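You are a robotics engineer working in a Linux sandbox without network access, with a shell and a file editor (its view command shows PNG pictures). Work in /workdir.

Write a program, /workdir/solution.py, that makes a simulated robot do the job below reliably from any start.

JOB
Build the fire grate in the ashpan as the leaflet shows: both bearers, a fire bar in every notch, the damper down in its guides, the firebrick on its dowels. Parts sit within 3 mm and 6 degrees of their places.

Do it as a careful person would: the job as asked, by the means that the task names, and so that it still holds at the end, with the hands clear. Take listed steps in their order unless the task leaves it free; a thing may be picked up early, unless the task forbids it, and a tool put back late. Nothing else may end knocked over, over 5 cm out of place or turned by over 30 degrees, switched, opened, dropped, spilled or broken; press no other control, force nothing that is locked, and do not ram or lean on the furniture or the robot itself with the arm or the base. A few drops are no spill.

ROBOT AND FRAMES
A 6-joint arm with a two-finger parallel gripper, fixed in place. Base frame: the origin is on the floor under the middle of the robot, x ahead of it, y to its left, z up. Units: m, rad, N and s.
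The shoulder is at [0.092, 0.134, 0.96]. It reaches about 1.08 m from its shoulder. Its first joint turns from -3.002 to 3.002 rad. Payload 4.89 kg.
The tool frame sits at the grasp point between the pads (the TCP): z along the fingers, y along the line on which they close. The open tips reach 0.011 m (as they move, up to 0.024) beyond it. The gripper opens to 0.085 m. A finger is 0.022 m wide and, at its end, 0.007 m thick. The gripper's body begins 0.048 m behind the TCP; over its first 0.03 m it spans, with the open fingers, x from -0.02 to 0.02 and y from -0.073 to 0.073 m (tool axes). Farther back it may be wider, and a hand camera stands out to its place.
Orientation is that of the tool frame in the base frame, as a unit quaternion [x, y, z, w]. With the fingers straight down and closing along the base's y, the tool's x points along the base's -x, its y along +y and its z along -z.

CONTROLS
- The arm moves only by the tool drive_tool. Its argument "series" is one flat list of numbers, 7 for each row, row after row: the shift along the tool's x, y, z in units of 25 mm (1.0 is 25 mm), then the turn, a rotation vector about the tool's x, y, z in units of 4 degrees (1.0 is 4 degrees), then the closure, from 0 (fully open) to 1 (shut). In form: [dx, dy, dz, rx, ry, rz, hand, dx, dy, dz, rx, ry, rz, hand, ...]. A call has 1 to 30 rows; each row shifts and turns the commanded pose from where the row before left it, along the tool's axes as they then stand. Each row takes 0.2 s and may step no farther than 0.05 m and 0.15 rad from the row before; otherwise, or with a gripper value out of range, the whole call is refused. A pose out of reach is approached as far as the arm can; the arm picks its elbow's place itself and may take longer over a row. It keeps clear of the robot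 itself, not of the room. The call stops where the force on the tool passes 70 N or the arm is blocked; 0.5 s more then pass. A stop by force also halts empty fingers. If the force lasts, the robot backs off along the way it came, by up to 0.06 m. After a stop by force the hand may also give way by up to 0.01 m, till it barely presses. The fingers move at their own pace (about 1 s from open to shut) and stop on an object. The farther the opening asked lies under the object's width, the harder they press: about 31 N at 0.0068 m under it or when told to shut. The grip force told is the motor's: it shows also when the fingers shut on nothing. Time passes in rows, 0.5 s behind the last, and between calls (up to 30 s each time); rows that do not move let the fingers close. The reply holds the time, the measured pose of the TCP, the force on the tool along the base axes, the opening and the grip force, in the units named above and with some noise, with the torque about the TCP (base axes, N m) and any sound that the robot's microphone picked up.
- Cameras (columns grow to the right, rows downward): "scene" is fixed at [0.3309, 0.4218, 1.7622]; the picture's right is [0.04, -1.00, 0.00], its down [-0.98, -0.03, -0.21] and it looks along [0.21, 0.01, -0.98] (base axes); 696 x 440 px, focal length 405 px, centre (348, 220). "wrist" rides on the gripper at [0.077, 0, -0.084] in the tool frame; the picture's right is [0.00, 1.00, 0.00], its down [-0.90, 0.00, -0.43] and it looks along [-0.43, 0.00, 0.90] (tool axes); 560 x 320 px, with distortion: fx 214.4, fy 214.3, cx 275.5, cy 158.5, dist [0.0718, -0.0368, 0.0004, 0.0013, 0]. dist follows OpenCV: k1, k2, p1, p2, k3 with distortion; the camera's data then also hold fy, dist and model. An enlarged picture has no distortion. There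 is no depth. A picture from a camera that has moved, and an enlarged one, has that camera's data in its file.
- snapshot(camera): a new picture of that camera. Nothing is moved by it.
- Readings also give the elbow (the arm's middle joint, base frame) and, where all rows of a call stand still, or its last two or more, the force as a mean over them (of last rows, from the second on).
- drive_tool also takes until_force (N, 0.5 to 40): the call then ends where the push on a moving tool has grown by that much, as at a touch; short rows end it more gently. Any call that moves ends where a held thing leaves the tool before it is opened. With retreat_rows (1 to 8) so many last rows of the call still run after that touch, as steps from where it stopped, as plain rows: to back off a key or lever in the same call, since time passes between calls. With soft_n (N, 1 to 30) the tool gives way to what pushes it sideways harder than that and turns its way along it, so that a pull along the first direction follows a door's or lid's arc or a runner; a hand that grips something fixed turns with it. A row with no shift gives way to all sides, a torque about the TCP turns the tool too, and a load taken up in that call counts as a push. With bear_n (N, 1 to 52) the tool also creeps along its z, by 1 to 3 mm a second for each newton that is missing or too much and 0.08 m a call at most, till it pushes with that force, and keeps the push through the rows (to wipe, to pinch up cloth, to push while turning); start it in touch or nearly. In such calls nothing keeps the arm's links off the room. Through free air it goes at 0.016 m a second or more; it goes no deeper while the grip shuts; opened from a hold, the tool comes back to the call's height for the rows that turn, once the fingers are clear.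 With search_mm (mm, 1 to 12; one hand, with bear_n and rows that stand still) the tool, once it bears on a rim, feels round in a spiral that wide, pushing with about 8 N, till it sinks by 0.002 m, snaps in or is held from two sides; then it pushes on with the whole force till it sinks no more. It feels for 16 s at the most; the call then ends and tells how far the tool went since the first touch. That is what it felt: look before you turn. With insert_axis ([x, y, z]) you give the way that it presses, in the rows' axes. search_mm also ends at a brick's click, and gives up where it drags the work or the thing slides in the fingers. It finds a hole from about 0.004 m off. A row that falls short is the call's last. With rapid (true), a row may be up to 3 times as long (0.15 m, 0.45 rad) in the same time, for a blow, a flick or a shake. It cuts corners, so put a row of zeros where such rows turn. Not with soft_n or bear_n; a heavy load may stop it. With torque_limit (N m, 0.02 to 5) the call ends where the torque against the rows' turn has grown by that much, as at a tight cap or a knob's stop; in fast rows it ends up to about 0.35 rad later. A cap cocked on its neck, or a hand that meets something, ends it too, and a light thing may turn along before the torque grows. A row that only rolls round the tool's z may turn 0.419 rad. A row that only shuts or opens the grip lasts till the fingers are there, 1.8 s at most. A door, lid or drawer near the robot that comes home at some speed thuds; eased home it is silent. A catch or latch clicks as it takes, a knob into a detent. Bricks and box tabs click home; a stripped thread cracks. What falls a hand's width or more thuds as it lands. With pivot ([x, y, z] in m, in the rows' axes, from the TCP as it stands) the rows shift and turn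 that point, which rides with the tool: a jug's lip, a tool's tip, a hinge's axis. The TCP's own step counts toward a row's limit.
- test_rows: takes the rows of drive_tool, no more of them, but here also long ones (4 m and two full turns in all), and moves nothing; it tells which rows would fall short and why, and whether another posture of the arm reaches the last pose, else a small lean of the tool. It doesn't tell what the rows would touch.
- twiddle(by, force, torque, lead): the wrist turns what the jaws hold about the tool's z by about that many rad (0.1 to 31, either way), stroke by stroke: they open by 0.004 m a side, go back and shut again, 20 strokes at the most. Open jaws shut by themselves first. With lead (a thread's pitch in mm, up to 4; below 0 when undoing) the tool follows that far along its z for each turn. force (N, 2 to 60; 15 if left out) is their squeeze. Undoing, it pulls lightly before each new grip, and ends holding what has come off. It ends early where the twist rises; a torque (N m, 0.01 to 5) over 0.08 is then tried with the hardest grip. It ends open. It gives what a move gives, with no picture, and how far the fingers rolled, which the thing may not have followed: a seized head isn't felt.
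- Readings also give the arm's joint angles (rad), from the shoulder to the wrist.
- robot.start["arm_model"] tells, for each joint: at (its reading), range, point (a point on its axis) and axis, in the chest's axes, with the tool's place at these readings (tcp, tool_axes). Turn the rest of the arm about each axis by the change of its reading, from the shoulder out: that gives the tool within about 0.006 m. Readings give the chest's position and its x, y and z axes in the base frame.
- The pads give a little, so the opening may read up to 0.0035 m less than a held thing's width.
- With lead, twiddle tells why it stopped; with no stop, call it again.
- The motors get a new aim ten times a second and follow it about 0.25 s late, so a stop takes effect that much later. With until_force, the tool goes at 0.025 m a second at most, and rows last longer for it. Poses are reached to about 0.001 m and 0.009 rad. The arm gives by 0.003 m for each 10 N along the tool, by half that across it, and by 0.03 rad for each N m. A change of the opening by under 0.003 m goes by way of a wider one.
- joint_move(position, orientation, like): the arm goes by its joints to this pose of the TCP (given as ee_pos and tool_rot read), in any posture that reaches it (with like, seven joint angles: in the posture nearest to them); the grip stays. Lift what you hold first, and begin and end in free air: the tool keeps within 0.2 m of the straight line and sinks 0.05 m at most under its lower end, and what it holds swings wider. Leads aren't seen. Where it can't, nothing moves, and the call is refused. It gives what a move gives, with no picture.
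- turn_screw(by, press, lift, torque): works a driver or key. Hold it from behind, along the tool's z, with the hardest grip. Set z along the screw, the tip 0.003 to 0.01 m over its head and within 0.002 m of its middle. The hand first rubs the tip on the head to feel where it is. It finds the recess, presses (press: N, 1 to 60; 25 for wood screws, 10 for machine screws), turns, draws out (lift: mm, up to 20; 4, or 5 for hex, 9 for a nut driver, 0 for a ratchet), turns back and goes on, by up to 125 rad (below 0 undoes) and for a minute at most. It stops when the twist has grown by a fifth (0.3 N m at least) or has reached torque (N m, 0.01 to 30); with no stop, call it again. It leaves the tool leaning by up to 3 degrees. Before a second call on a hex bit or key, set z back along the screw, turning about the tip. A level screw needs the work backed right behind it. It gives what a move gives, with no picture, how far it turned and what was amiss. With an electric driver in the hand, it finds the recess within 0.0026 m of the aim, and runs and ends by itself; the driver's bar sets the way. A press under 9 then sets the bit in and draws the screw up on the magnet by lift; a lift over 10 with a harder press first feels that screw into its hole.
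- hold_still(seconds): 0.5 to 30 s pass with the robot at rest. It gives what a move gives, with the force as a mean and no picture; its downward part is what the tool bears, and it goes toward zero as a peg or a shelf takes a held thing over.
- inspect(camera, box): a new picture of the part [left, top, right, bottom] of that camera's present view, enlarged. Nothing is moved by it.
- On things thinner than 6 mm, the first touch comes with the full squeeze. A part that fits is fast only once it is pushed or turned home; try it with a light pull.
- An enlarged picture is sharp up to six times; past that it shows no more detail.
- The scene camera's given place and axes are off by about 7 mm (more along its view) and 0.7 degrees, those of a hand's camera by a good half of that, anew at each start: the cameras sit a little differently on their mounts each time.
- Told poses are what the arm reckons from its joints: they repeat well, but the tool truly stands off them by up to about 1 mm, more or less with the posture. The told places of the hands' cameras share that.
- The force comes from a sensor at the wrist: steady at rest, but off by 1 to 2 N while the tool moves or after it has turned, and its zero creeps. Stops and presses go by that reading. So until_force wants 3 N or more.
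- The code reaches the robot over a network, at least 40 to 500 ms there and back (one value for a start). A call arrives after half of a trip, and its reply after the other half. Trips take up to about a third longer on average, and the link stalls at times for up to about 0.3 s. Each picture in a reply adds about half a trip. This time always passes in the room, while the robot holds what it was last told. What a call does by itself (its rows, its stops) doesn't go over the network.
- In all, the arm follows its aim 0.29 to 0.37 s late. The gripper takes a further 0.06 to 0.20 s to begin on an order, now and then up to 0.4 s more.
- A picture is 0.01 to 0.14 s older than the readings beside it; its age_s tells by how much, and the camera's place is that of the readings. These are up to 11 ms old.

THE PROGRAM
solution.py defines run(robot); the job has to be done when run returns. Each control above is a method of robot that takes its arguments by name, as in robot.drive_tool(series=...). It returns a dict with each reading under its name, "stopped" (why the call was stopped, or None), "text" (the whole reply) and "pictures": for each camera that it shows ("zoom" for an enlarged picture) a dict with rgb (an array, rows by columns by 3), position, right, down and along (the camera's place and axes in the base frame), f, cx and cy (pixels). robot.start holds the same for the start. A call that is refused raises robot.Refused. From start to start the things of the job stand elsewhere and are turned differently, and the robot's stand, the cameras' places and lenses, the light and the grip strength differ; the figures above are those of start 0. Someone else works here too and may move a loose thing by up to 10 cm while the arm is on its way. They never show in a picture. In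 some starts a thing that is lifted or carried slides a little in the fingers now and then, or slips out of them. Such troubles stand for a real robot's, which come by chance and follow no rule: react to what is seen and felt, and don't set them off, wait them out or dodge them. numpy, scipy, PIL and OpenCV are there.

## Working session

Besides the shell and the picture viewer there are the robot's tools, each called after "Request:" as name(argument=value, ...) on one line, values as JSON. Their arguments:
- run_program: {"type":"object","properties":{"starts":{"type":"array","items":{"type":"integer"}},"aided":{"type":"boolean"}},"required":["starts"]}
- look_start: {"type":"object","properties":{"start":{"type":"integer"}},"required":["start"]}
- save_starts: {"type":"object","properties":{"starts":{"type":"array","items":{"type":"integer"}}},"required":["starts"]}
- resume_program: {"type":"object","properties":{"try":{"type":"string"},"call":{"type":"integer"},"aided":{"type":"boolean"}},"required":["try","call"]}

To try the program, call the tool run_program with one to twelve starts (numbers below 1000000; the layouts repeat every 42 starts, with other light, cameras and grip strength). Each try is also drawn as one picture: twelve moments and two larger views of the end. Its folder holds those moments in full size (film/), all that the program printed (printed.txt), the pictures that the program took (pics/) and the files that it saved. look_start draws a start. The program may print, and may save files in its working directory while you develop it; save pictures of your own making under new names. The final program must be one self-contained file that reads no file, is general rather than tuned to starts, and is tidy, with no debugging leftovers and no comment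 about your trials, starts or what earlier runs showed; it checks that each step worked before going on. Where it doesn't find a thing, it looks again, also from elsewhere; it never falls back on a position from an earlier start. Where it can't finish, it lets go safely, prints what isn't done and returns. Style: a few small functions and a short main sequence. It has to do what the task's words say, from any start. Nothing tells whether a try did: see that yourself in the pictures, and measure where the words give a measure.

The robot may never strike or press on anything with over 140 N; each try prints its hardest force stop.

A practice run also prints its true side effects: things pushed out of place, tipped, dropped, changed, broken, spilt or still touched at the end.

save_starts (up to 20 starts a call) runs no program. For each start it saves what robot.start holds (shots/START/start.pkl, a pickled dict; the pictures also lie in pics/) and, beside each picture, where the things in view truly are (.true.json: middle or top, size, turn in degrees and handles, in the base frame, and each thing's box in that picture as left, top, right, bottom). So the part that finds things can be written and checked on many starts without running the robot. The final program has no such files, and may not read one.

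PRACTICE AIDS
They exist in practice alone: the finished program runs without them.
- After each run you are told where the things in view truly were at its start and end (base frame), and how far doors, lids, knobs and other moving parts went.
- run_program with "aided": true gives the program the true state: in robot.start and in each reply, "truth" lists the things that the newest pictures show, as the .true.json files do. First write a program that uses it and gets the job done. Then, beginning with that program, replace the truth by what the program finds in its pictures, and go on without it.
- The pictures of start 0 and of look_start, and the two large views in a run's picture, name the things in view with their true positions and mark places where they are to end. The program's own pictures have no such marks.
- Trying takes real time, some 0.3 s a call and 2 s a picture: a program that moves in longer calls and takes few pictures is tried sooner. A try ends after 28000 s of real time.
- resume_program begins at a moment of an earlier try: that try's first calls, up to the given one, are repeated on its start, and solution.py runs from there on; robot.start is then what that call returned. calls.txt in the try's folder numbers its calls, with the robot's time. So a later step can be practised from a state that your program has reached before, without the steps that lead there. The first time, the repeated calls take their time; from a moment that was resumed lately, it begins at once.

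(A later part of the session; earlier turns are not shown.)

```bash
cd /workdir && ls && wc -l src/* && cat build.py && cat src/a_geometry.py
```

```text
__pycache__
base.py
build.py
dev.py
drops.py
e.py
e1.py
ed.py
eng.py
g.pkl
geo0.py
geo1.py
mkresume.py
mont.py
o
pics
runs
shots
showlog.py
slides.py
solution.py
src
src_bak_031
start0
stats.py
t.py
t2.py
t_board.py
t_dims.py
t_hand.py
t_pan.py
t_plan.py
t_search.py
tools.py
x23.npy
x_drag.py
x_drop.py
x_end.py
x_go.py
x_lift.py
x_search.py
  223 src/a_geometry.py
  266 src/b_vision.py
  250 src/c_plan.py
   90 src/d_arm.py
  431 src/e_job.py
   45 src/z_dev.py
 1305 total
import sys,glob
core=''.join(open(f).read() for f in sorted(glob.glob('/workdir/src/[a-y]_*.py')))
dev=core+open('/workdir/src/z_dev.py').read()
open('/workdir/dev.py','w').write(dev)
mode=sys.argv[1] if len(sys.argv)>1 else 'dev'
if mode=='final': out=''.join(l for l in core.splitlines(True) if not l.rstrip().endswith('#dbg'))
elif mode=='dev': out=dev
elif mode=='none': sys.exit()
else: out=dev+'\n'+open(mode).read()
open('/workdir/solution.py','w').write(out)
"""Builds the fire grate: both bearers, the bars from the middle outward, the damper, the firebrick.

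Things are found by fitting the edges of their shapes to the pictures. Each part is picked up, carried
over the pan, lowered by feel and checked in its place; one that lies wrongly is set down and gripped anew.
Lengths are in mm and angles in degrees. Poses are 4x4 matrices in the frame of the board's top: x along it
from the bars to the damper's stand, y toward the leaflet.
"""
from functools import lru_cache
from itertools import islice

import cv2
import numpy as np
from numpy.linalg import inv, norm
from scipy.spatial import ConvexHull
from scipy.spatial.transform import Rotation

UP = np.array([0.0, 0.0, 1.0])
RANDOM = np.random.default_rng(0)


class Stuck(Exception):
    """The job cannot go on."""


class Setback(Exception):
    """A step went wrong and has to be begun anew."""


class Dropped(Setback):
    """The part has left the fingers."""


# ---------------------------------------------------------------- poses

def pose(shift=(0, 0, 0), turn=(0, 0, 0)):
    """Poses from origins and rotation vectors."""
    shift, turn = np.broadcast_arrays(shift, turn)
    T = np.tile(np.eye(4), shift.shape[:-1] + (1, 1))
    T[..., :3, :3] = Rotation.from_rotvec(np.radians(turn).reshape(-1, 3)).as_matrix().reshape(turn.shape + (3,))
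    T[..., :3, 3] = shift
    return T


def at(x=0, y=0, z=0):
    return pose(shift=np.stack(np.broadcast_arrays(x, y, z), -1))


def turned(x=0, y=0, z=0):
    return pose(turn=np.stack(np.broadcast_arrays(x, y, z), -1))


def frame(x, y, z, origin):
    return pose(origin, turn_of(np.column_stack([x, y, z])))


def turn_of(T):
    return Rotation.from_matrix(T[..., :3, :3]).as_rotvec(degrees=True)


def carry(T, points):
    return points @ T[..., :3, :3].swapaxes(-1, -2) + T[..., None, :3, 3]


def apart(A, B):
    """The distance and the angle between poses."""
    return norm(A[..., :3, 3] - B[..., :3, 3], axis=-1), norm(turn_of(inv(A) @ B), axis=-1)


def unit(v):
    return v / (norm(v, axis=-1, keepdims=True) + 1e-9)


def heading_of(way):
    return np.degrees(np.arctan2(way[..., 1], way[..., 0]))


def grid(*values):
    return [g.ravel() for g in np.meshgrid(*values)]


# ---------------------------------------------------------------- shapes

def prism(outline, axis, low, high):
    """The corners of a convex outline drawn out along an axis."""
    return np.array([np.insert(np.array(p, float), axis, h) for h in (low, high) for p in outline])


def box(x0, x1, y0, y1, z0, z1):
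    return prism([(x0, y0), (x1, y0), (x1, y1), (x0, y1)], 2, z0, z1)


def mirrored(solids, *axes):
    for axis in axes:
        solids = solids + [s * (1 - 2 * np.eye(3)[axis]) for s in solids]
    return solids


class Shape:
    """A union of convex prisms, with points along its edges, their tangents and the two faces' normals."""

    def __init__(self, solids, spacing=2.0, bevels=0.0):
        self.solids = solids
        self.planes = [np.unique(ConvexHull(s).equations.round(7), axis=0) for s in solids]
        self.corners = np.vstack(solids)
        self.size = np.ptp(self.corners, axis=0)
        rows = []
        for solid, planes, bevel in zip(solids, self.planes, np.broadcast_to(bevels, len(solids))):
            n = len(solid) // 2
            for i in range(n):
                for a, b in solid[[[i, (i + 1) % n], [n + i, n + (i + 1) % n], [i, n + i]]]:
                    faces = planes[abs(planes @ np.append((a + b) / 2, 1)) < 1e-3, :3][[0, -1]]
                    count = int(norm(b - a) / spacing)
                    rows += [(a + (b - a) * (k + 0.5) / count, bevel * faces.sum(0), unit(b - a), *faces)
                             for k in range(count)]
        points, inset, tangents, n1, n2 = np.array(rows).transpose(1, 0, 2)
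        real = sum(self.contains(points + 0.2 * way) for way in (n1 - n2, n2 - n1, n1 + n2)) % 2 == 0
        self.points, self.tangents, self.normals = (points - inset)[real], tangents[real], (n1[real], n2[real])

    def sample(self, count):
        """The indices of so many edge points, at most half of them on edges that run lengthwise."""
        lengthwise = abs(self.tangents[:, self.size.argmax()]) > 0.99
        total = np.cumsum(np.where(lengthwise, min(1 / lengthwise.mean() - 1, 1), 1))
        return np.searchsorted(total, np.linspace(total[0], total[-1], count))

    def contains(self, points):
        return np.any([(points @ p[:, :3].T + p[:, 3]).max(-1) < 0 for p in self.planes], axis=0)


class Thing:
    def __init__(self, shape=None, place=None):
        self.shape = shape
        self.pose = at() if place is None else place


class Part(Thing):
    """A loose part. While it isn't known, its pose only tells where to look first."""

    def __init__(self, shape, place=None):
        super().__init__(shape, place)
        self.name, self.known = NAMES[shape], place is not None


class Seat:
    """A part's place in the pan. snag: the least height over it at which the part can hang; fall: the most
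    from which it may be let go."""

    def __init__(self, shape, pan, place, snag, fall):
        self.shape, self.pan, self.place, self.snag, self.fall = shape, pan, place, snag, fall

    @property
    def poses(self):
        return self.pan.pose @ self.place @ turned(z=[0, 180])

    def holds(self, part):
        """Whether the corners of the part's top are where they belong."""
        top = self.shape.corners[self.shape.corners[:, 2] == self.shape.corners[:, 2].max()]
        miss = norm(carry(self.poses, top) - carry(part.pose, top), axis=2).max(1).min()
        return part.known and part.shape is self.shape and miss < 2.8


TOOTH = np.array([(-2.7, 4.5), (2.7, 4.5), (2.7, 12.7), (0.7, 16.5), (-0.7, 16.5), (-2.7, 12.7)])
BEARER = Shape([box(-3, 3, -59, 59, -9.5, 4.5), prism([(-50, -9.5), (-46, -16.5), (46, -16.5), (50, -9.5)], 0, -3, 3)]
               + [prism(TOOTH + (13 * (k - 3.5), 0), 0, -3, 3) for k in range(8)])
BAR = Shape([box(-76, 76, -3.5, 3.5, -5, 14), prism([(-46, -5), (-37, -14), (37, -14), (46, -5)], 1, -3.5, 3.5)],
            spacing=1.7, bevels=0.15)
DAMPER = Shape([box(-2, 2, -28, 28, -32, 26), box(-4, 4, -12, 12, 19.5, 32)], spacing=1, bevels=(0.05, 0.4))
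BRICK = Shape([box(-11, 11, -34, 34, -26, 26)], bevels=0.2)
BRICK_HOLES = np.array([(0, -18, -26), (0, 18, -26)])

PAN_RIM = mirrored([prism([(0, 21.5), (46.5, 21.5), (46.5, 30.5), (44.5, 33.5), (0, 33.5)], 1, 51, 54),
                    prism([(88, 21.5), (53.5, 21.5), (53.5, 30.5), (55.5, 33.5), (88, 33.5)], 1, 51, 54)], 0, 1)
PAN_WALLS = mirrored([box(-88, 88, 51, 54, 0, 21.5), box(-88, -85, 22, 51, 3.5, 33.5), box(85, 88, 0, 51, 0, 33.5)], 1)
PAN_GUIDES = mirrored([box(-96, -93, 22, 32, 0, 33.5), box(-93, -88, 28.6, 32, 0, 31.5)], 1)
PAN_BASE = [box(-88, 85, -51, 51, 0, 3.5), box(-93, -88, -28.6, 28.6, 0, 3.5), box(88.4, 112, -35.8, 35.8, 0, 29.5)]
PAN = Shape(PAN_RIM + PAN_WALLS + PAN_GUIDES + PAN_BASE)

BAR_STANDS = [(-245, y) for y in (40, 0, 80, -40, 120, -80, -120)]
BEARER_STANDS = [(180, 20), (230, 20)]
DAMPER_STAND = (300, 65)
BAR_FORK = mirrored([box(54, 66, 3.8, 9, 8.5, 13.5)], 1) + [box(54, 66, -9, 9, 0, 8.5)]
STANDS = Thing(Shape([s + (*p, 0) for p in BAR_STANDS for s in mirrored(BAR_FORK, 0)]
                     + [s + (*p, 0) for p in BEARER_STANDS for s in mirrored([box(3.3, 9, 30, 42, 0, 10.6)], 0, 1)]
                     + [s + (*DAMPER_STAND, 0) for s in mirrored([box(2.6, 10, -22, 22, 0, 15.8)], 0)]))
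TABLE_LEVEL = -9
BOARD = Thing(Shape([box(-350, 350, -150, 150, TABLE_LEVEL, 0)], 5))
BOARD_HEIGHT = 749
LEAFLET = Shape([prism([(-96, -9), (45, 256), (96, -9)], 0, -210, 210)], 5)
NAMES = {BEARER: "grate bearer", BAR: "fire bar", DAMPER: "damper plate", BRICK: "firebrick"}
PLAY = 10


def kit():
    """The parts as they stand in their holders; the brick has none."""
    return [*(Part(BEARER, at(*stand, 16.5)) for stand in BEARER_STANDS),
            *(Part(BAR, at(*stand, 14)) for stand in BAR_STANDS), Part(DAMPER, at(*DAMPER_STAND, 31.5)), Part(BRICK)]


def leaflet_steps(pan):
    return [*(Seat(BEARER, pan, at(x, 0, 31.2), snag=8, fall=2) for x in (-50, 50)),
            *(Seat(BAR, pan, at(0, 13 * notch, 41.6), snag=9, fall=12) for notch in (0, 1, -1, 2, -2, 3, -3)),
            Seat(DAMPER, pan, at(-90.6, 0, 35.3), snag=18, fall=12), Seat(BRICK, pan, at(100.3, 0, 55), snag=3, fall=1)]


def tip_reach(opening):
    """How far the fingertips stand beyond the tool's origin; they swing on links."""
    return np.sqrt(57.15 ** 2 - (opening / 2 - 5.6) ** 2) - 32.75


@lru_cache(None)
def fingers(opening):
    y, z = opening / 2, tip_reach(opening)
    links = prism([(y, z - 38), (y + 31, z - 42), (68 + y / 8, -72), (60, -95), (0, -95)], 0, -19, 19)
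    return Shape(mirrored([box(-11, 11, y, y + 7, z - 38, z), box(-8, 8, y + 7, y + 14, z - 42, z - 4.5), links], 1))


@lru_cache(None)
def hand_points(width):
    """Points on the hand with its camera, both shut on that width and opened from it."""
    body = Shape([box(-39, 39, -39, 39, -290, -100), box(-55, -30, -18, 18, -125, -83),
                  box(60, 102, -16, 16, -120, -81)], 8)
    jaws = [fingers(width), fingers(width + PLAY)]
    return np.vstack([body.points, body.corners] + [j.corners for j in jaws] + [j.points[::7] for j in jaws]
                     + [j.points[j.points[:, 2] > j.points[:, 2].max() - 6] for j in jaws])
```

```bash
cd /workdir && cat src/b_vision.py
```

```text
# ---------------------------------------------------------------- pictures

FACES = pose(turn=Rotation.create_group("O").as_rotvec(degrees=True))


def depth_map(things, eye, f, centre, size):
    """The depth of the nearest thing at each pixel of a pinhole camera."""
    nearness = np.full(size, 1e-9)
    for thing in things:
        T = inv(eye) @ thing.pose
        for solid, planes in zip(thing.shape.solids, thing.shape.planes):
            corners = carry(T, solid)
            pixels = f * corners[:, :2] / np.maximum(corners[:, 2:], 1) + centre
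            (u0, v0), (u1, v1) = np.clip([pixels.min(0), pixels.max(0) + 2], 0, size[::-1]).astype(int)
            u, v = (np.arange(u0, u1) - centre[0]) / f, (np.arange(v0, v1)[:, None] - centre[1]) / f
            front, back = 1.0, 0.0
            for n, height in zip(planes[:, :3] @ T[:3, :3].T, planes @ inv(T)[:, 3] + 1e-6):
                crossing = -n[0] / height * u - (n[1] * v + n[2]) / height
                front, back = (np.minimum(front, crossing), back) if height > 0 else (front, np.maximum(back, crossing))
            patch = nearness[v0:v1, u0:u1]
            np.maximum(patch, np.where(front > back, front, 0), out=patch)
    return 1 / nearness


def widened(image, radius):
    return cv2.dilate(image, cv2.getStructuringElement(cv2.MORPH_ELLIPSE, (2 * radius + 1,) * 2))


class View:
    """A picture with its camera's told place, which mount corrects."""

    def __init__(self, picture, board, mount, hand=()):
        self.told = frame(picture["right"], picture["down"], picture["along"], 1000 * np.array(picture["position"]))
        self.board, self.mount, self.hand = board, mount, hand
        self.f, self.centre = picture["f"], np.array([picture["cx"], picture["cy"]]) - 0.5
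        self.image = np.log(cv2.GaussianBlur(picture["rgb"].astype(np.float32) + 20, (0, 0), 0.7))
        self.size = self.image.shape[:2]

    @property
    def eye(self):
        return inv(self.board.pose) @ self.told @ self.mount.pose

    def project(self, T, points):
        """The pixels and depths of points of a thing at pose T."""
        seen = carry(inv(self.eye) @ T, points)
        return self.f * seen[..., :2] / np.maximum(seen[..., 2:], 1) + self.centre, seen[..., 2]

    def shows(self, pixels):
        u, v = pixels[..., 0], pixels[..., 1]
        return (u > 3) & (v > 3) & (u < self.size[1] - 4) & (v < self.size[0] - 4)

    def cells(self, pixels):
        return tuple(np.clip(pixels[..., 1 - k] + 0.5, 0, self.size[k] - 1).astype(int) for k in (0, 1))

    def sample(self, pixels):
        return cv2.remap(self.image, pixels.astype(np.float32), None, cv2.INTER_LINEAR, borderMode=cv2.BORDER_REPLICATE)

    def depth(self, things):
        return widened(depth_map([*things, *self.hand], self.eye, self.f, self.centre, self.size), 1)

    def edges(self, thing, depth):
        """The thing's edge points that are in sight, with their pixels and their normals in the picture."""
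        shape, eye = thing.shape, (inv(thing.pose) @ self.eye)[:3, 3]
        pixels, distance = self.project(thing.pose, shape.points)
        facing = np.any([(unit(eye - shape.points) * n).sum(1) > 0.2 for n in shape.normals], axis=0)
        seen = facing & self.shows(pixels) & (distance < depth[self.cells(pixels)] + 1)
        way = unit(self.project(thing.pose, shape.points + shape.tangents)[0] - pixels)
        return shape.points[seen], pixels[seen], way[seen, ::-1] * (1, -1)

    def match(self, pixels, normals, reach):
        """How far along each normal the picture's nearest good edge lies, and how clear it is (0 to 1)."""
        steps = np.arange(-int(2 * reach) - 3, int(2 * reach) + 4)
        line = pixels[:, None] + steps[:, None] * normals[:, None]
        side = (normals[:, ::-1] * (1, -1))[:, None]
        profile = np.mean([self.sample(line + k * side) for k in (-1.5, 0, 1.5)], axis=0)
        light = np.exp(2 * profile)
        slope = norm(light[:, 2:] - light[:, :-2], axis=2)
        before, here, after = slope[:, :-2], slope[:, 1:-1], slope[:, 2:]
        peak = (here >= before) & (here > after)
        offset = peak * (steps[2:-2] + 0.5 * (after - before) / np.maximum(2 * here - before - after, 1e-6))
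        clear = peak * here ** 2 / (here ** 2 + (0.2 * light[:, 2:-2].mean(2)) ** 2)
        best = np.arange(len(pixels)), (clear * np.exp(-0.5 * (offset / reach) ** 2)).argmax(1)
        return offset[best], clear[best]

    def scale(self, T):
        """Pixels to a mm at that place."""
        return self.f / max((inv(self.eye) @ T)[2, 3], 80)


def matches(views, things, others, reach):
    """For each view and thing: its edge points in sight, and the picture's edges within reach of them."""
    for view in views:
        depth = view.depth([*things, *others])
        for thing in things:
            points, pixels, normals = view.edges(thing, depth)
            if len(points):
                offset, clear = view.match(pixels, normals, max(reach * view.scale(thing.pose), 1.3))
                yield view, thing, points, pixels + offset[:, None] * normals, normals, clear


def misfit(found):
    return np.concatenate([((view.project(thing.pose, points)[0] - pixels) * normals).sum(1)
                           for view, thing, points, pixels, normals, _ in found])


def fit(views, things, others, free, reaches=(2, 1, 0.5, 0.3)):
    """Moves the poses in free, {thing: (mm, degrees) of doubt}, till the things' edges meet the pictures'.

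    Returns, for each axis of the first pose, the share that do among the edges that fix it along that axis."""
    starts = [thing.pose for thing in free]
    doubt = np.concatenate([np.broadcast_to(d, 3) for pair in free.values() for d in pair])
    x = np.zeros(len(doubt))

    def errors(x):
        steps = (x * doubt).reshape(-1, 6)
        for thing, start, step in zip(free, starts, pose(steps[:, :3], steps[:, 3:])):
            thing.pose = start @ step
        return misfit(found)

    for reach in reaches:
        found = list(matches(views, things, others, reach))
        if not found:
            return [0.0]
        clear = np.concatenate([m[-1] for m in found])
        error = errors(x)
        slope = np.array([(errors(x + 1e-4 * e) - error) / 1e-4 for e in np.eye(len(x))])
        for _ in range(6):
            weighted = slope * 0.5 * clear / (1 + (error / max(reach, 0.7)) ** 2)
            x = x - np.linalg.solve(weighted @ slope.T + np.eye(len(x)), weighted @ error + x)
            error = errors(x)
    return [np.average((clear > 0.25) & (abs(error) < 1.5), weights=s ** 2 + 1e-9) for s in slope[:3]]


def long_lines(edges, length):
    """Where a map of edges has straight lines of at least that length."""
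    lines = cv2.HoughLinesP(edges.astype(np.uint8), 1, np.pi / 720, int(length / 2), minLineLength=length, maxLineGap=2)
    return cv2.polylines(np.zeros(edges.shape, np.uint8), [] if lines is None else lines.reshape(-1, 2, 2), False, 1)


class Evidence:
    """Rates many poses of a shape at once by those edges of a view that the known things don't explain
    and that are not too long for a part."""
    WAYS, NEUTRAL = 12, 0.3

    def __init__(self, view, known, place):
        self.view, self.depth, self.scale = view, view.depth(known), view.scale(place)
        smooth = cv2.GaussianBlur(view.image, (0, 0), 0.7)
        du, dv = (cv2.Sobel(smooth, -1, *order, scale=0.25) for order in ((1, 0), (0, 1)))
        angles = np.arange(self.WAYS) * np.pi / self.WAYS
        slope = np.array([norm(du * np.cos(a) + dv * np.sin(a), axis=2) for a in angles])
        slope = np.maximum(slope - 1.5 * np.roll(slope, self.WAYS // 2, axis=0), 0).astype(np.float32)
        slope = np.array([np.maximum(s - cv2.GaussianBlur(s, (0, 0), 3), 0) for s in slope])
        clear, explained = slope ** 2 / (slope ** 2 + 0.035 ** 2), np.zeros(slope.shape, np.uint8)
        explained[:] = [long_lines(c > 0.4, 230 * self.scale) for c in clear]
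        for thing in known:
            _, pixels, normals = view.edges(thing, self.depth)
            for k in (-1, 0, 1):
                explained[((self.way(normals) + k) % self.WAYS, *view.cells(pixels))] = 1
        explained |= view.depth([thing for thing in known if thing.shape is not LEAFLET]) > self.depth
        cap = np.where([widened(e, 2) for e in explained], self.NEUTRAL, 1)
        self.clear, self.spread = np.minimum(clear, cap).astype(np.float32), {}

    def way(self, normals):
        return np.rint(np.arctan2(normals[..., 1], normals[..., 0]) * self.WAYS / np.pi).astype(int) % self.WAYS

    def near_edges(self, reach):
        if reach not in self.spread:
            maps, fade = self.clear, np.float32(np.exp(-1 / (reach * self.scale)))
            for _ in range(int(3 * reach * self.scale)):
                maps = np.maximum(maps, [fade * widened(m, 1) for m in maps])
            self.spread[reach] = maps - self.NEUTRAL
        return self.spread[reach]

    def rate(self, shape, poses, reach, count):
        some = shape.sample(count)
        points = shape.points[some]
        eye = np.einsum("nji,nj->ni", poses[:, :3, :3], self.view.eye[:3, 3] - poses[:, :3, 3])
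        first, second = (eye @ n[some].T > (points * n[some]).sum(1) for n in shape.normals)
        pixels, distance = self.view.project(poses, points)
        along = self.view.project(poses, points + shape.tangents[some])[0] - pixels
        cells = self.view.cells(pixels)
        weight = ((first ^ second) + 0.5 * (first & second)) * np.hypot(along[..., 0], along[..., 1]) * distance
        seen = self.view.shows(pixels) & (distance < self.depth[cells] + reach + 1)
        near = self.near_edges(reach)[((self.way(along) + self.WAYS // 2) % self.WAYS, *cells)]
        return (near * weight * seen).mean(1) / self.view.f


def best_of(rate, poses, count):
    score = np.concatenate([rate(poses[i:i + 4000]) for i in range(0, len(poses), 4000)])
    return poses[np.argsort(-score)[:count]]


def climb(rate, poses, shift, turn, rounds=10):
    """Betters each pose by ever smaller random steps; the best comes first."""
    for size in np.geomspace(1, 0.2, rounds):
        steps = RANDOM.normal(0, size, (len(poses), 24, 6)) * (RANDOM.random((len(poses), 24, 6)) < 0.6)
        steps[:, 0] = 0
        tried = poses[:, None] @ pose(steps[..., :3] * shift, steps[..., 3:] * turn)
        score = rate(tried.reshape(-1, 4, 4)).reshape(len(poses), -1)
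        poses = tried[np.arange(len(poses)), score.argmax(1)]
    return poses[np.argsort(-score.max(1))]


def find_sheet(view, colour, corners, poses):
    """The pose at which a rectangle has most of a colour (weights of red, green, blue) over its surround."""
    tint = cv2.GaussianBlur(view.image @ np.float32(colour), (0, 0), 1.5)
    sides = np.roll(corners, -1, axis=0) - corners
    border, inward = corners + np.linspace(0.05, 0.95, 12)[:, None, None] * sides, unit(np.roll(sides, -1, axis=0))

    def rate(poses, gap):
        inner, outer = (view.project(poses, (border + d * inward).reshape(-1, 3))[0] for d in (gap, -gap))
        step = np.tanh(tint[view.cells(inner)] - tint[view.cells(outer)])
        return np.where(view.shows(inner) & view.shows(outer), step, 0.2).mean(1)

    poses = best_of(lambda p: rate(p, 20), poses, 40)
    for gap in (12, 4):
        poses = climb(lambda p: rate(p, gap), poses, (gap, gap, 0), (0, 0, gap / 5))
    return poses[0], rate(poses[:1], 8)[0]


def resting_poses(shape, ground, spot, radius, count):
    """Random poses of a shape lying about a spot: on one of its faces, or leaning."""
    faces = FACES[abs(FACES[:, 2, :3]) @ shape.size < 100]
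    lean = RANDOM.normal(0, 1, (count, 3)) * (RANDOM.random((count, 1)) < 0.4) * np.minimum(12 * swing(shape), 25)
    x, y = (spot[:2] + RANDOM.uniform(-radius, radius, (count, 2))).T
    poses = at(x, y) @ turned(z=RANDOM.uniform(0, 360, count)) @ RANDOM.choice(faces, count) @ pose(turn=lean)
    poses[:, 2, 3] = ground.overlap(poses, shape.points[::len(shape.points) // 40])
    return poses[poses[:, 2, 3] < 100]


def poses_near(shape, place, count=3000):
    return place @ pose(RANDOM.normal(0, 4, (count, 3)), RANDOM.normal(0, 4, (count, 3)) * swing(shape))


def swing(shape):
    """The turn about each of its axes that moves the shape's far corners by a mm."""
    return np.degrees(2 / np.sqrt(norm(shape.size) ** 2 - shape.size ** 2))


def search(shape, evidence, poses):
    """The pose of the shape that the views bear out best, starting from these guesses, and its rating."""
    def rate(reach, count, some=evidence):
        return lambda poses: (np.mean([e.rate(shape, poses, reach, count) for e in some], axis=0)
                              - (BARE_GROUND.overlap(poses, shape.corners) > reach + 3))

    poses = best_of(rate(5, 50, evidence[:1]), poses, 30000)
    poses = climb(rate(4, 100), best_of(rate(5, 100), poses, 300), 4, 5 * swing(shape))
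    poses = climb(rate(2, 200), poses[:40], 2, 2.5 * swing(shape))
    flips = FACES[norm(abs(FACES[:, :3, :3]) @ shape.size - shape.size, axis=1) < 40]
    poses = climb(rate(2, 200), (poses[:4, None] @ flips).reshape(-1, 4, 4), 3, 2.5 * swing(shape))
    poses = climb(rate(1, 400), poses[:12], 0.8, swing(shape))
    return poses[0], rate(1, 400)(poses[:1])[0]


def holes_seen(views, brick):
    """Above 0 where the underside of a brick at that pose shows its two holes, below 0 where it shows none."""
    score = 0.0
    for view in views:
        facing = unit((inv(brick) @ view.eye)[:3, 3] - BRICK_HOLES.mean(0)) @ -UP
        pixels = view.project(brick, BRICK_HOLES + np.array([(0, 0, 0), (0, 7, 0), (0, -7, 0)])[:, None])[0]
        if facing > 0.15 and view.shows(pixels).all():
            hole, *beside = view.sample(pixels).mean(2)
            score += facing * np.mean(np.min(beside, axis=0) - hole - 0.06)
    return score
```

```bash
cd /workdir && cat src/c_plan.py src/d_arm.py
```

```text
# ---------------------------------------------------------------- planning

SHOULDER = np.array([60.0, 0.0, 960.0])
STRETCH = 810
HOVER = 16
DOWNWARD = turned(y=180)
CAMERA = frame((0, 1, 0), (-0.9028, 0, -0.4301), (-0.4301, 0, 0.9028), (77, 0, -84))


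class Ground:
    """The height of the topmost thing over each mm of the table."""
    ORIGIN, SIZE, FAR = np.array([700, 600]), (1200, 1400), 1e6

    def __init__(self, things, margin=0, lowest=TABLE_LEVEL):
        depth = depth_map(things, at(z=self.FAR) @ turned(x=180), self.FAR, self.ORIGIN, self.SIZE)
        self.height = widened(np.maximum(self.FAR - depth, lowest).astype(np.float32), margin)

    def under(self, points):
        u, v = self.ORIGIN[0] + points[..., 0] + 0.5, self.ORIGIN[1] - points[..., 1] + 0.5
        return self.height[np.clip(v, 0, self.SIZE[0] - 1).astype(int), np.clip(u, 0, self.SIZE[1] - 1).astype(int)]

    def overlap(self, poses, points):
        """How far each pose has to rise for the points that it carries to be clear."""
        batches = (carry(poses[i:i + 1000], points) for i in range(0, len(poses) + 1, 1000))
        return np.concatenate([(self.under(p) - p[..., 2]).max(1) for p in batches])


BARE_GROUND = Ground([BOARD])


def lean_of(tools):
    return np.degrees(np.arccos(np.clip(-tools[..., 2, 2], -1, 1)))


class Reach:
    """Which tool poses the arm can take."""

    def __init__(self, board):
        self.board = board

    @property
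    def shoulder(self):
        return carry(inv(self.board.pose), SHOULDER)[0]

    def bearing(self, point):
        return heading_of(point - self.shoulder)

    def joints(self, tools):
        """The places of the three wrist joints, from the forearm's end to the hand, and the hand's roll."""
        third = tools[:, :3, 3] - 242 * tools[:, :3, 2]
        radius = norm((third - self.shoulder)[:, :2], axis=1)
        heading = np.radians(self.bearing(third)) - np.arcsin(134 / np.maximum(radius, 135))
        side = np.stack([-np.sin(heading), np.cos(heading), 0 * heading], -1)
        link = unit(np.cross(tools[:, :3, 2], side))
        roll = np.degrees(np.arccos(np.clip(-(link * tools[:, :3, 0]).sum(1), -1, 1)))
        return np.stack([third - 100 * link - 134 * side, third - 100 * link, third]), roll

    def stretch(self, tools):
        return norm(self.joints(tools)[0][0] - self.shoulder, axis=1)

    def eased(self, tools, limit, headroom=0):
        """The poses, leant outward about the fingertips as far as the arm's length needs, up to a limit."""
        tips = carry(tools, np.array([0, 0, 20.0]))[:, 0]
        axis, result = unit(np.cross(tips - self.shoulder, UP)), tools.copy()
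        for angle in np.arange(0.5, limit + 0.1, 0.5):
            far = self.stretch(at(z=headroom) @ result) > STRETCH
            if far.any():
                result[far] = pose(tips[far], angle * axis[far]) @ pose(-tips[far]) @ tools[far]
        return result

    def cost(self, tools, ground, headroom=0):
        """How awkward each pose is; endless where the arm can't take it or its wrist would touch something."""
        joints, roll = self.joints(tools)
        lean, stretch = lean_of(tools), self.stretch(at(z=headroom) @ tools)
        skin = joints[:, :, None] + np.array([(0, 0, -75), (70, 0, -45), (-70, 0, -45), (0, 70, -45), (0, -70, -45)])
        free = (ground.under(skin) < skin[..., 2]).all((0, 2))
        free &= norm((tools @ CAMERA)[:, :3, 3] - joints[0], axis=1) > 135
        able = free & (stretch <= STRETCH) & (stretch > 250) & (roll < 160) & (lean < 62)
        return np.where(able, lean / 15 + (lean / 40) ** 2 + roll / 120, np.inf)


def pad_contact(shape, axis, held):
    """The area on which the pads hold the shape at these poses in the hand, and that area's middle on it."""
    x, z = grid(np.arange(-10.5, 11), tip_reach(shape.size[axis]) - np.arange(0.5, 37))
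    plane = np.delete(np.arange(3), axis)
    cells = np.stack(np.meshgrid(*[np.arange(-150, 150, 0.5) + 0.25] * 2, indexing="ij"), -1)
    pad = carry(inv(held), np.column_stack([x, 0 * x, z]))
    i, j = np.moveaxis(np.clip(2 * pad[..., plane] + 300, 0, 599).astype(int), -1, 0)
    left, right = (shape.contains(np.insert(cells, axis, side * (shape.size[axis] / 2 - 0.2), axis=-1))[i, j]
                   for side in (-1, 1))
    both = (left & right)[..., None]
    return np.sqrt(both.sum((1, 2)) * (left | right).sum(1)), (pad * both).sum(1) / np.maximum(both.sum(1), 1)


def way_out(tool):
    """Upward, as nearly as the plane of the pads allows, scaled to a rise of 1."""
    way = UP - tool[:3, 1] * tool[2, 1]
    return way / way[2]


class Grips:
    """The ways to grip a shape where it lies, with the fingers closing along one of its axes."""

    def __init__(self, shape, place, axis, side, reach, ground):
        self.width, across = int(shape.size[axis]), side * place[:3, axis]
        down = unit(across * across[2] - UP)
        middle = frame(np.cross(across, down), across, down, place[:3, 3])
        top = carry(inv(middle) @ place, shape.corners)[:, 2].min()
        lean, shift, depth = grid(np.arange(-60, 61, 7.5), [-40, -28, -19.5, *np.arange(-13, 14, 3.25), 19.5, 28, 40],
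                                  [*(top + np.array([6, 9, 11, 15, 24])), 4, 12])
        tools = (middle @ at(shift, 0, depth - 11 * abs(np.sin(np.radians(lean)))) @ turned(y=lean)
                 @ at(z=-tip_reach(self.width)))
        picks = reach.eased(tools, 3, 30)
        rise = np.maximum(ground.overlap(picks, hand_points(self.width)) + 1, 0)
        raised = pose(rise[:, None] * way_out(middle))
        picks, held = raised @ picks, inv(raised @ tools) @ place
        area, contact = pad_contact(shape, axis, held)
        x, _, z = np.moveaxis(carry(held, shape.points[::4]), -1, 0)
        clear = ~((z < -76) | ((z < -43) & (abs(x) < 25))).any(1)
        for height in (0, 10, 25):
            clear &= ground.overlap(pose(height * way_out(middle)) @ picks, hand_points(self.width)) < 0
        cost = reach.cost(picks, ground, 25) + 0.5 * apart(picks, tools)[1] + 0.5 * (rise > 0)
        good = clear & (area > 8) & np.isfinite(cost)
        self.picks, self.held, self.area, self.contact = picks[good], held[good], area[good], contact[good]
        self.cost = cost[good] + 60 / np.sqrt(self.area) + self.sag(place)

    def sag(self, place):
        """How hard the shape's weight twists it in each grip."""
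        return 3 * norm(self.contact @ place[:2, :3].T, axis=1) / np.sqrt(self.area)


class Move:
    """Gripping a part with the tool at pick, so that it sits at held in the hand, and taking it to target."""

    def __init__(self, part, cost, pick, width, held, target, seat):
        self.part, self.cost, self.pick, self.width = part, cost, pick, width
        self.held, self.target, self.seat, self.least_width = held, target, seat, width


class Stroke:
    """Sliding a part with the shut fingers: a flat one is dragged by its top, any other is pushed."""

    def __init__(self, part, cost, start, end, drags):
        self.part, self.cost, self.start, self.end, self.drags = part, cost, start, end, drags


class Planner:
    """Chooses how to grip a part and where to take it: to its seat, or to a rest from which it can get there."""

    def __init__(self, part, others, reach):
        self.part, self.shape, self.reach = part, part.shape, reach
        self.ground, self.crowd = Ground(others, 1), Ground(others, 20)
        self.rests = self.free_rests()

    def free_rests(self):
        """Free places at the board's front. A long part stands on end only so that it would topple along it."""
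        shape, faces = self.shape, FACES.copy()
        faces[:, 2, 3] = abs(faces[:, 2, :3]) @ shape.size / 2
        x, yaw = grid([-60, 20, 100, 180, 260], [0, 45])
        rests = ((at(x, -85) @ turned(z=yaw))[:, None] @ faces).reshape(-1, 4, 4)
        safe = (rests[:, 2, 3] < 50) | (abs(rests[:, 0, shape.size.argmin()]) > 0.9)
        rests = rests[safe & (self.crowd.overlap(rests, shape.points) < 0.5)]
        if shape is DAMPER:
            rests = np.concatenate([rests[abs(rests[:, 2, 0]) > 0.9], at(*DAMPER_STAND, 31.5) @ turned(z=[0, 180])])
        return rests

    def grips(self, place):
        return [Grips(self.shape, place, axis, side, self.reach, self.ground) for axis in range(3) for side in (1, -1)
                if self.shape.size[axis] < 75 and abs(place[2, axis]) < 0.55]

    def best_move(self, all_grips, target, seat=None):
        fall, headroom = (seat.fall, seat.snag + HOVER + 3) if seat else (0.5, HOVER + 3)
        moves = []
        for grips in all_grips:
            tools = target @ inv(grips.held)
            cost = grips.cost + grips.sag(target) + self.reach.cost(tools, self.ground, headroom)
            able = np.flatnonzero(np.isfinite(cost))
            short = np.maximum(self.ground.overlap(tools[able], hand_points(grips.width)) + 1, 0)
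            cost[able] += np.where(short <= fall, 0.1 * short, np.inf)
            if np.isfinite(cost).any():
                k = cost.argmin()
                moves.append(Move(self.part, cost[k], grips.picks[k], grips.width, grips.held[k], target, seat))
        return sorted(moves, key=lambda m: m.cost)[:1]

    def set_aside(self, grips):
        """The moves to a rest, the most useful first."""
        moves = [m for rest in self.rests for m in self.best_move(grips, rest)]
        return sorted(moves, key=lambda m: m.cost + 20 * self.moves_left(m.target))

    def plan(self, place, seat, rests_allowed=2):
        """The first of the fewest and easiest moves from that place to the seat, or None."""
        grips = self.grips(place)
        moves = [m for target in seat.poses for m in self.best_move(grips, target, seat)]
        detours = self.set_aside(grips) if rests_allowed and not moves else []
        for more, count in enumerate((24, 4)[:rests_allowed]):
            for move in [] if moves else detours[:count]:
                if onward := self.plan(at(z=-1) @ move.target, seat, more):
                    move.cost += onward.cost
                    moves.append(move)
        return min(moves, key=lambda m: m.cost, default=None)

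    def strokes(self):
        """The strokes that slide the part toward open ground, the most promising first."""
        place, points, strokes = self.part.pose, carry(self.part.pose, self.shape.points[::2]), []
        for heading, length in zip(*grid(np.arange(0, 360, 30), [20, 50, 90])):
            way = at(*place[:2, 3]) @ turned(z=heading_of(place[:3, self.shape.size.argmax()]) + heading)
            steps = np.arange(0, length + 1, 5)
            path = points + steps[:, None, None] * way[:3, 0]
            stroke = min((self.stroke(way, steps, flip) for flip in (0, 180)), key=lambda s: s.cost)
            if np.isfinite(stroke.cost):
                snags = (self.ground.under(path) > path[..., 2] + 2.5).mean(1)
                hemmed = stroke.drags and not any(len(g.cost) for g in self.grips(pose(length * way[:3, 0]) @ place))
                stroke.cost += (self.crowd.under(path[-1]).clip(0).mean() + 300 * (snags.max() - snags[0])
                                + 20 * hemmed + norm(path[-1].mean(0) - (0, -85, 0)) / 40)
                strokes.append(stroke)
        return sorted(strokes, key=lambda s: s.cost)

    def stroke(self, way, steps, flip):
        """A stroke along the x of way; its cost is endless where the fingers can't get down to the part."""
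        x, y, z = carry(inv(way) @ self.part.pose, self.shape.points).T
        drags, rear = abs(self.part.pose[2, self.shape.size.argmin()]) > 0.99, x[abs(y) < 7].min()
        tools = way @ at(steps if drags else rear - 17 + steps) @ turned(z=flip) @ DOWNWARD @ at(z=-tip_reach(1))
        tools = self.reach.eased(tools, 30, 50)
        low = self.ground.overlap(tools, hand_points(1)).max() + 1.5
        high = z.max() if drags else z[(abs(y) < 7) & (x < rear + 6)].max() - 1.5
        tools = at(z=high if drags else low) @ tools
        cost = self.reach.cost(tools, self.ground).max() if low < high else np.inf
        return Stroke(self.part, cost, tools[0], tools[-1], drags)

    def moves_left(self, rest):
        """A rough count: the hand turns a part by a quarter at a time, and only about an axis that it spans."""
        if abs(rest[2, 2]) > 0.9:
            return 1 if rest[2, 2] > 0 else 3
        return 2 if self.shape.size[abs(rest[2, :2]).argmin()] < 75 else 3


def clear_away(part, others, reach):
    """The best move, if any, that takes a part to free ground elsewhere, gripping it as if it were in a level box."""
    level = turned(z=heading_of(part.pose[:3, abs(part.pose[2, :3]).argmin()]))
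    corners = carry(inv(level) @ part.pose, part.shape.corners)
    x, y, z = np.ptp(corners, axis=0) / 2
    hull = Thing(Shape([box(-x, x, -y, y, -z, z)]), level @ pose(corners.min(0) + (x, y, z)))
    planner, inside = Planner(hull, others, reach), inv(hull.pose) @ part.pose
    moves = [m for m in planner.set_aside(planner.grips(hull.pose)) if apart(m.target, hull.pose)[0] > 80][:1]
    for move in moves:
        move.part, move.least_width = part, part.shape.size.min()
        move.held, move.target = move.held @ inside, move.target @ inside
    return moves


# ---------------------------------------------------------------- the arm

class Arm:
    """Drives the tool to poses in the board's frame, keeping track of the commanded pose."""

    def __init__(self, robot, board):
        self.robot, self.board, self.closure, self.holding = robot, board, 0.0, None
        self.read(robot.start)
        self.aim, self.astray = self.told, False

    def read(self, reply):
        turn = Rotation.from_quat(reply["tool_rot"]).as_rotvec(degrees=True)
        self.told, self.opening = pose(1000 * np.array(reply["ee_pos"]), turn), 1000 * reply["width"]

    @property
    def tool(self):
        return inv(self.board.pose) @ self.told

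    def send(self, rows, **options):
        """One call of drive_tool; returns why it stopped, if it did."""
        reply = self.robot.drive_tool(series=[float(x) for row in rows for x in (*row, self.closure)], **options)
        self.read(reply)
        stopped = reply["stopped"] or ""
        if self.holding and self.opening < self.holding / 2 - 1:
            self.holding, self.aim = None, self.told
            raise Dropped("the part slipped out of the fingers")
        return stopped

    def rows_to(self, tool, stride):
        goal = self.board.pose @ tool
        shift, turn = goal[:3, 3] - self.aim[:3, 3], turn_of(inv(self.aim) @ goal)
        count = int(max(norm(shift) / stride, norm(turn) / 8)) + 1
        axes = (self.aim @ pose(turn=np.arange(count)[:, None] * turn / count))[:, :3, :3]
        self.aim = goal
        return [(*(shift @ R / count / 25), *(turn / count / 4)) for R in axes]

    def move(self, *tools, stride=35):
        """Goes through free air."""
        rows = [row for tool in tools for row in self.rows_to(tool, stride)] + [(0,) * 6]
        stopped = any(self.send(rows[i:i + 30]) for i in range(0, len(rows), 30))
        slack = inv(self.aim) @ self.told
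        if stopped or norm(slack[:3, 3]) > 4:
            self.aim = self.told
            raise Setback("the arm did not get where it should")
        self.aim = self.aim @ pose(0.2 * slack[:3, 3], 0.2 * turn_of(slack))

    def feel(self, *tools, force=5, stride=5):
        """Goes through these poses till it meets that force; returns how far short of the last it ended."""
        rows = []
        for tool in tools:
            way = unit((self.board.pose @ tool - self.aim)[:3, 3])
            rows += self.rows_to(tool, stride)
        stopped = any(self.send(rows[i:i + 30], until_force=force) for i in range(0, len(rows), 30))
        short = (self.aim - self.told)[:3, 3] @ way
        if stopped:
            self.aim = pose(-short * way) @ self.aim
            if np.greater(apart(self.aim, self.told), (2.5, 0.7)).any():
                self.aim = self.told
        return short

    def drag(self, tool):
        """Goes to that pose while it bears lightly on what the fingertips touch."""
        self.send(self.rows_to(tool, 4), bear_n=6)
        self.aim, self.astray = self.told, True

    def grope(self):
        """Bears down lightly and feels round for a hole; tells whether the part ended in one."""
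        stopped = self.send([(0,) * 6] * 2, bear_n=6, search_mm=3, insert_axis=(-self.tool[2, :3]).tolist())
        self.aim, self.astray = self.told, not stopped
        return "it sank" in stopped

    def withdraw(self, height):
        """Rises along the pads. A search that ran out leaves the commanded pose unknown until the hand is free."""
        self.send(self.rows_to(pose(height * way_out(self.tool)) @ self.tool, 10) + [(0,) * 6])
        if self.astray or apart(self.aim, self.told)[0] > 4:
            self.aim, self.astray = self.told, False

    def open(self, opening):
        self.holding, self.closure = None, 1 - min(opening, 85) / 85
        self.send([(0,) * 6])

    def grip(self, least, most):
        """Shuts the fingers on a part whose width lies between these."""
        self.open(0)
        if not least - 4.5 < self.opening < most + 3:
            self.open(most + PLAY)
            raise Setback("the fingers did not close on the part")
        self.holding = least
```

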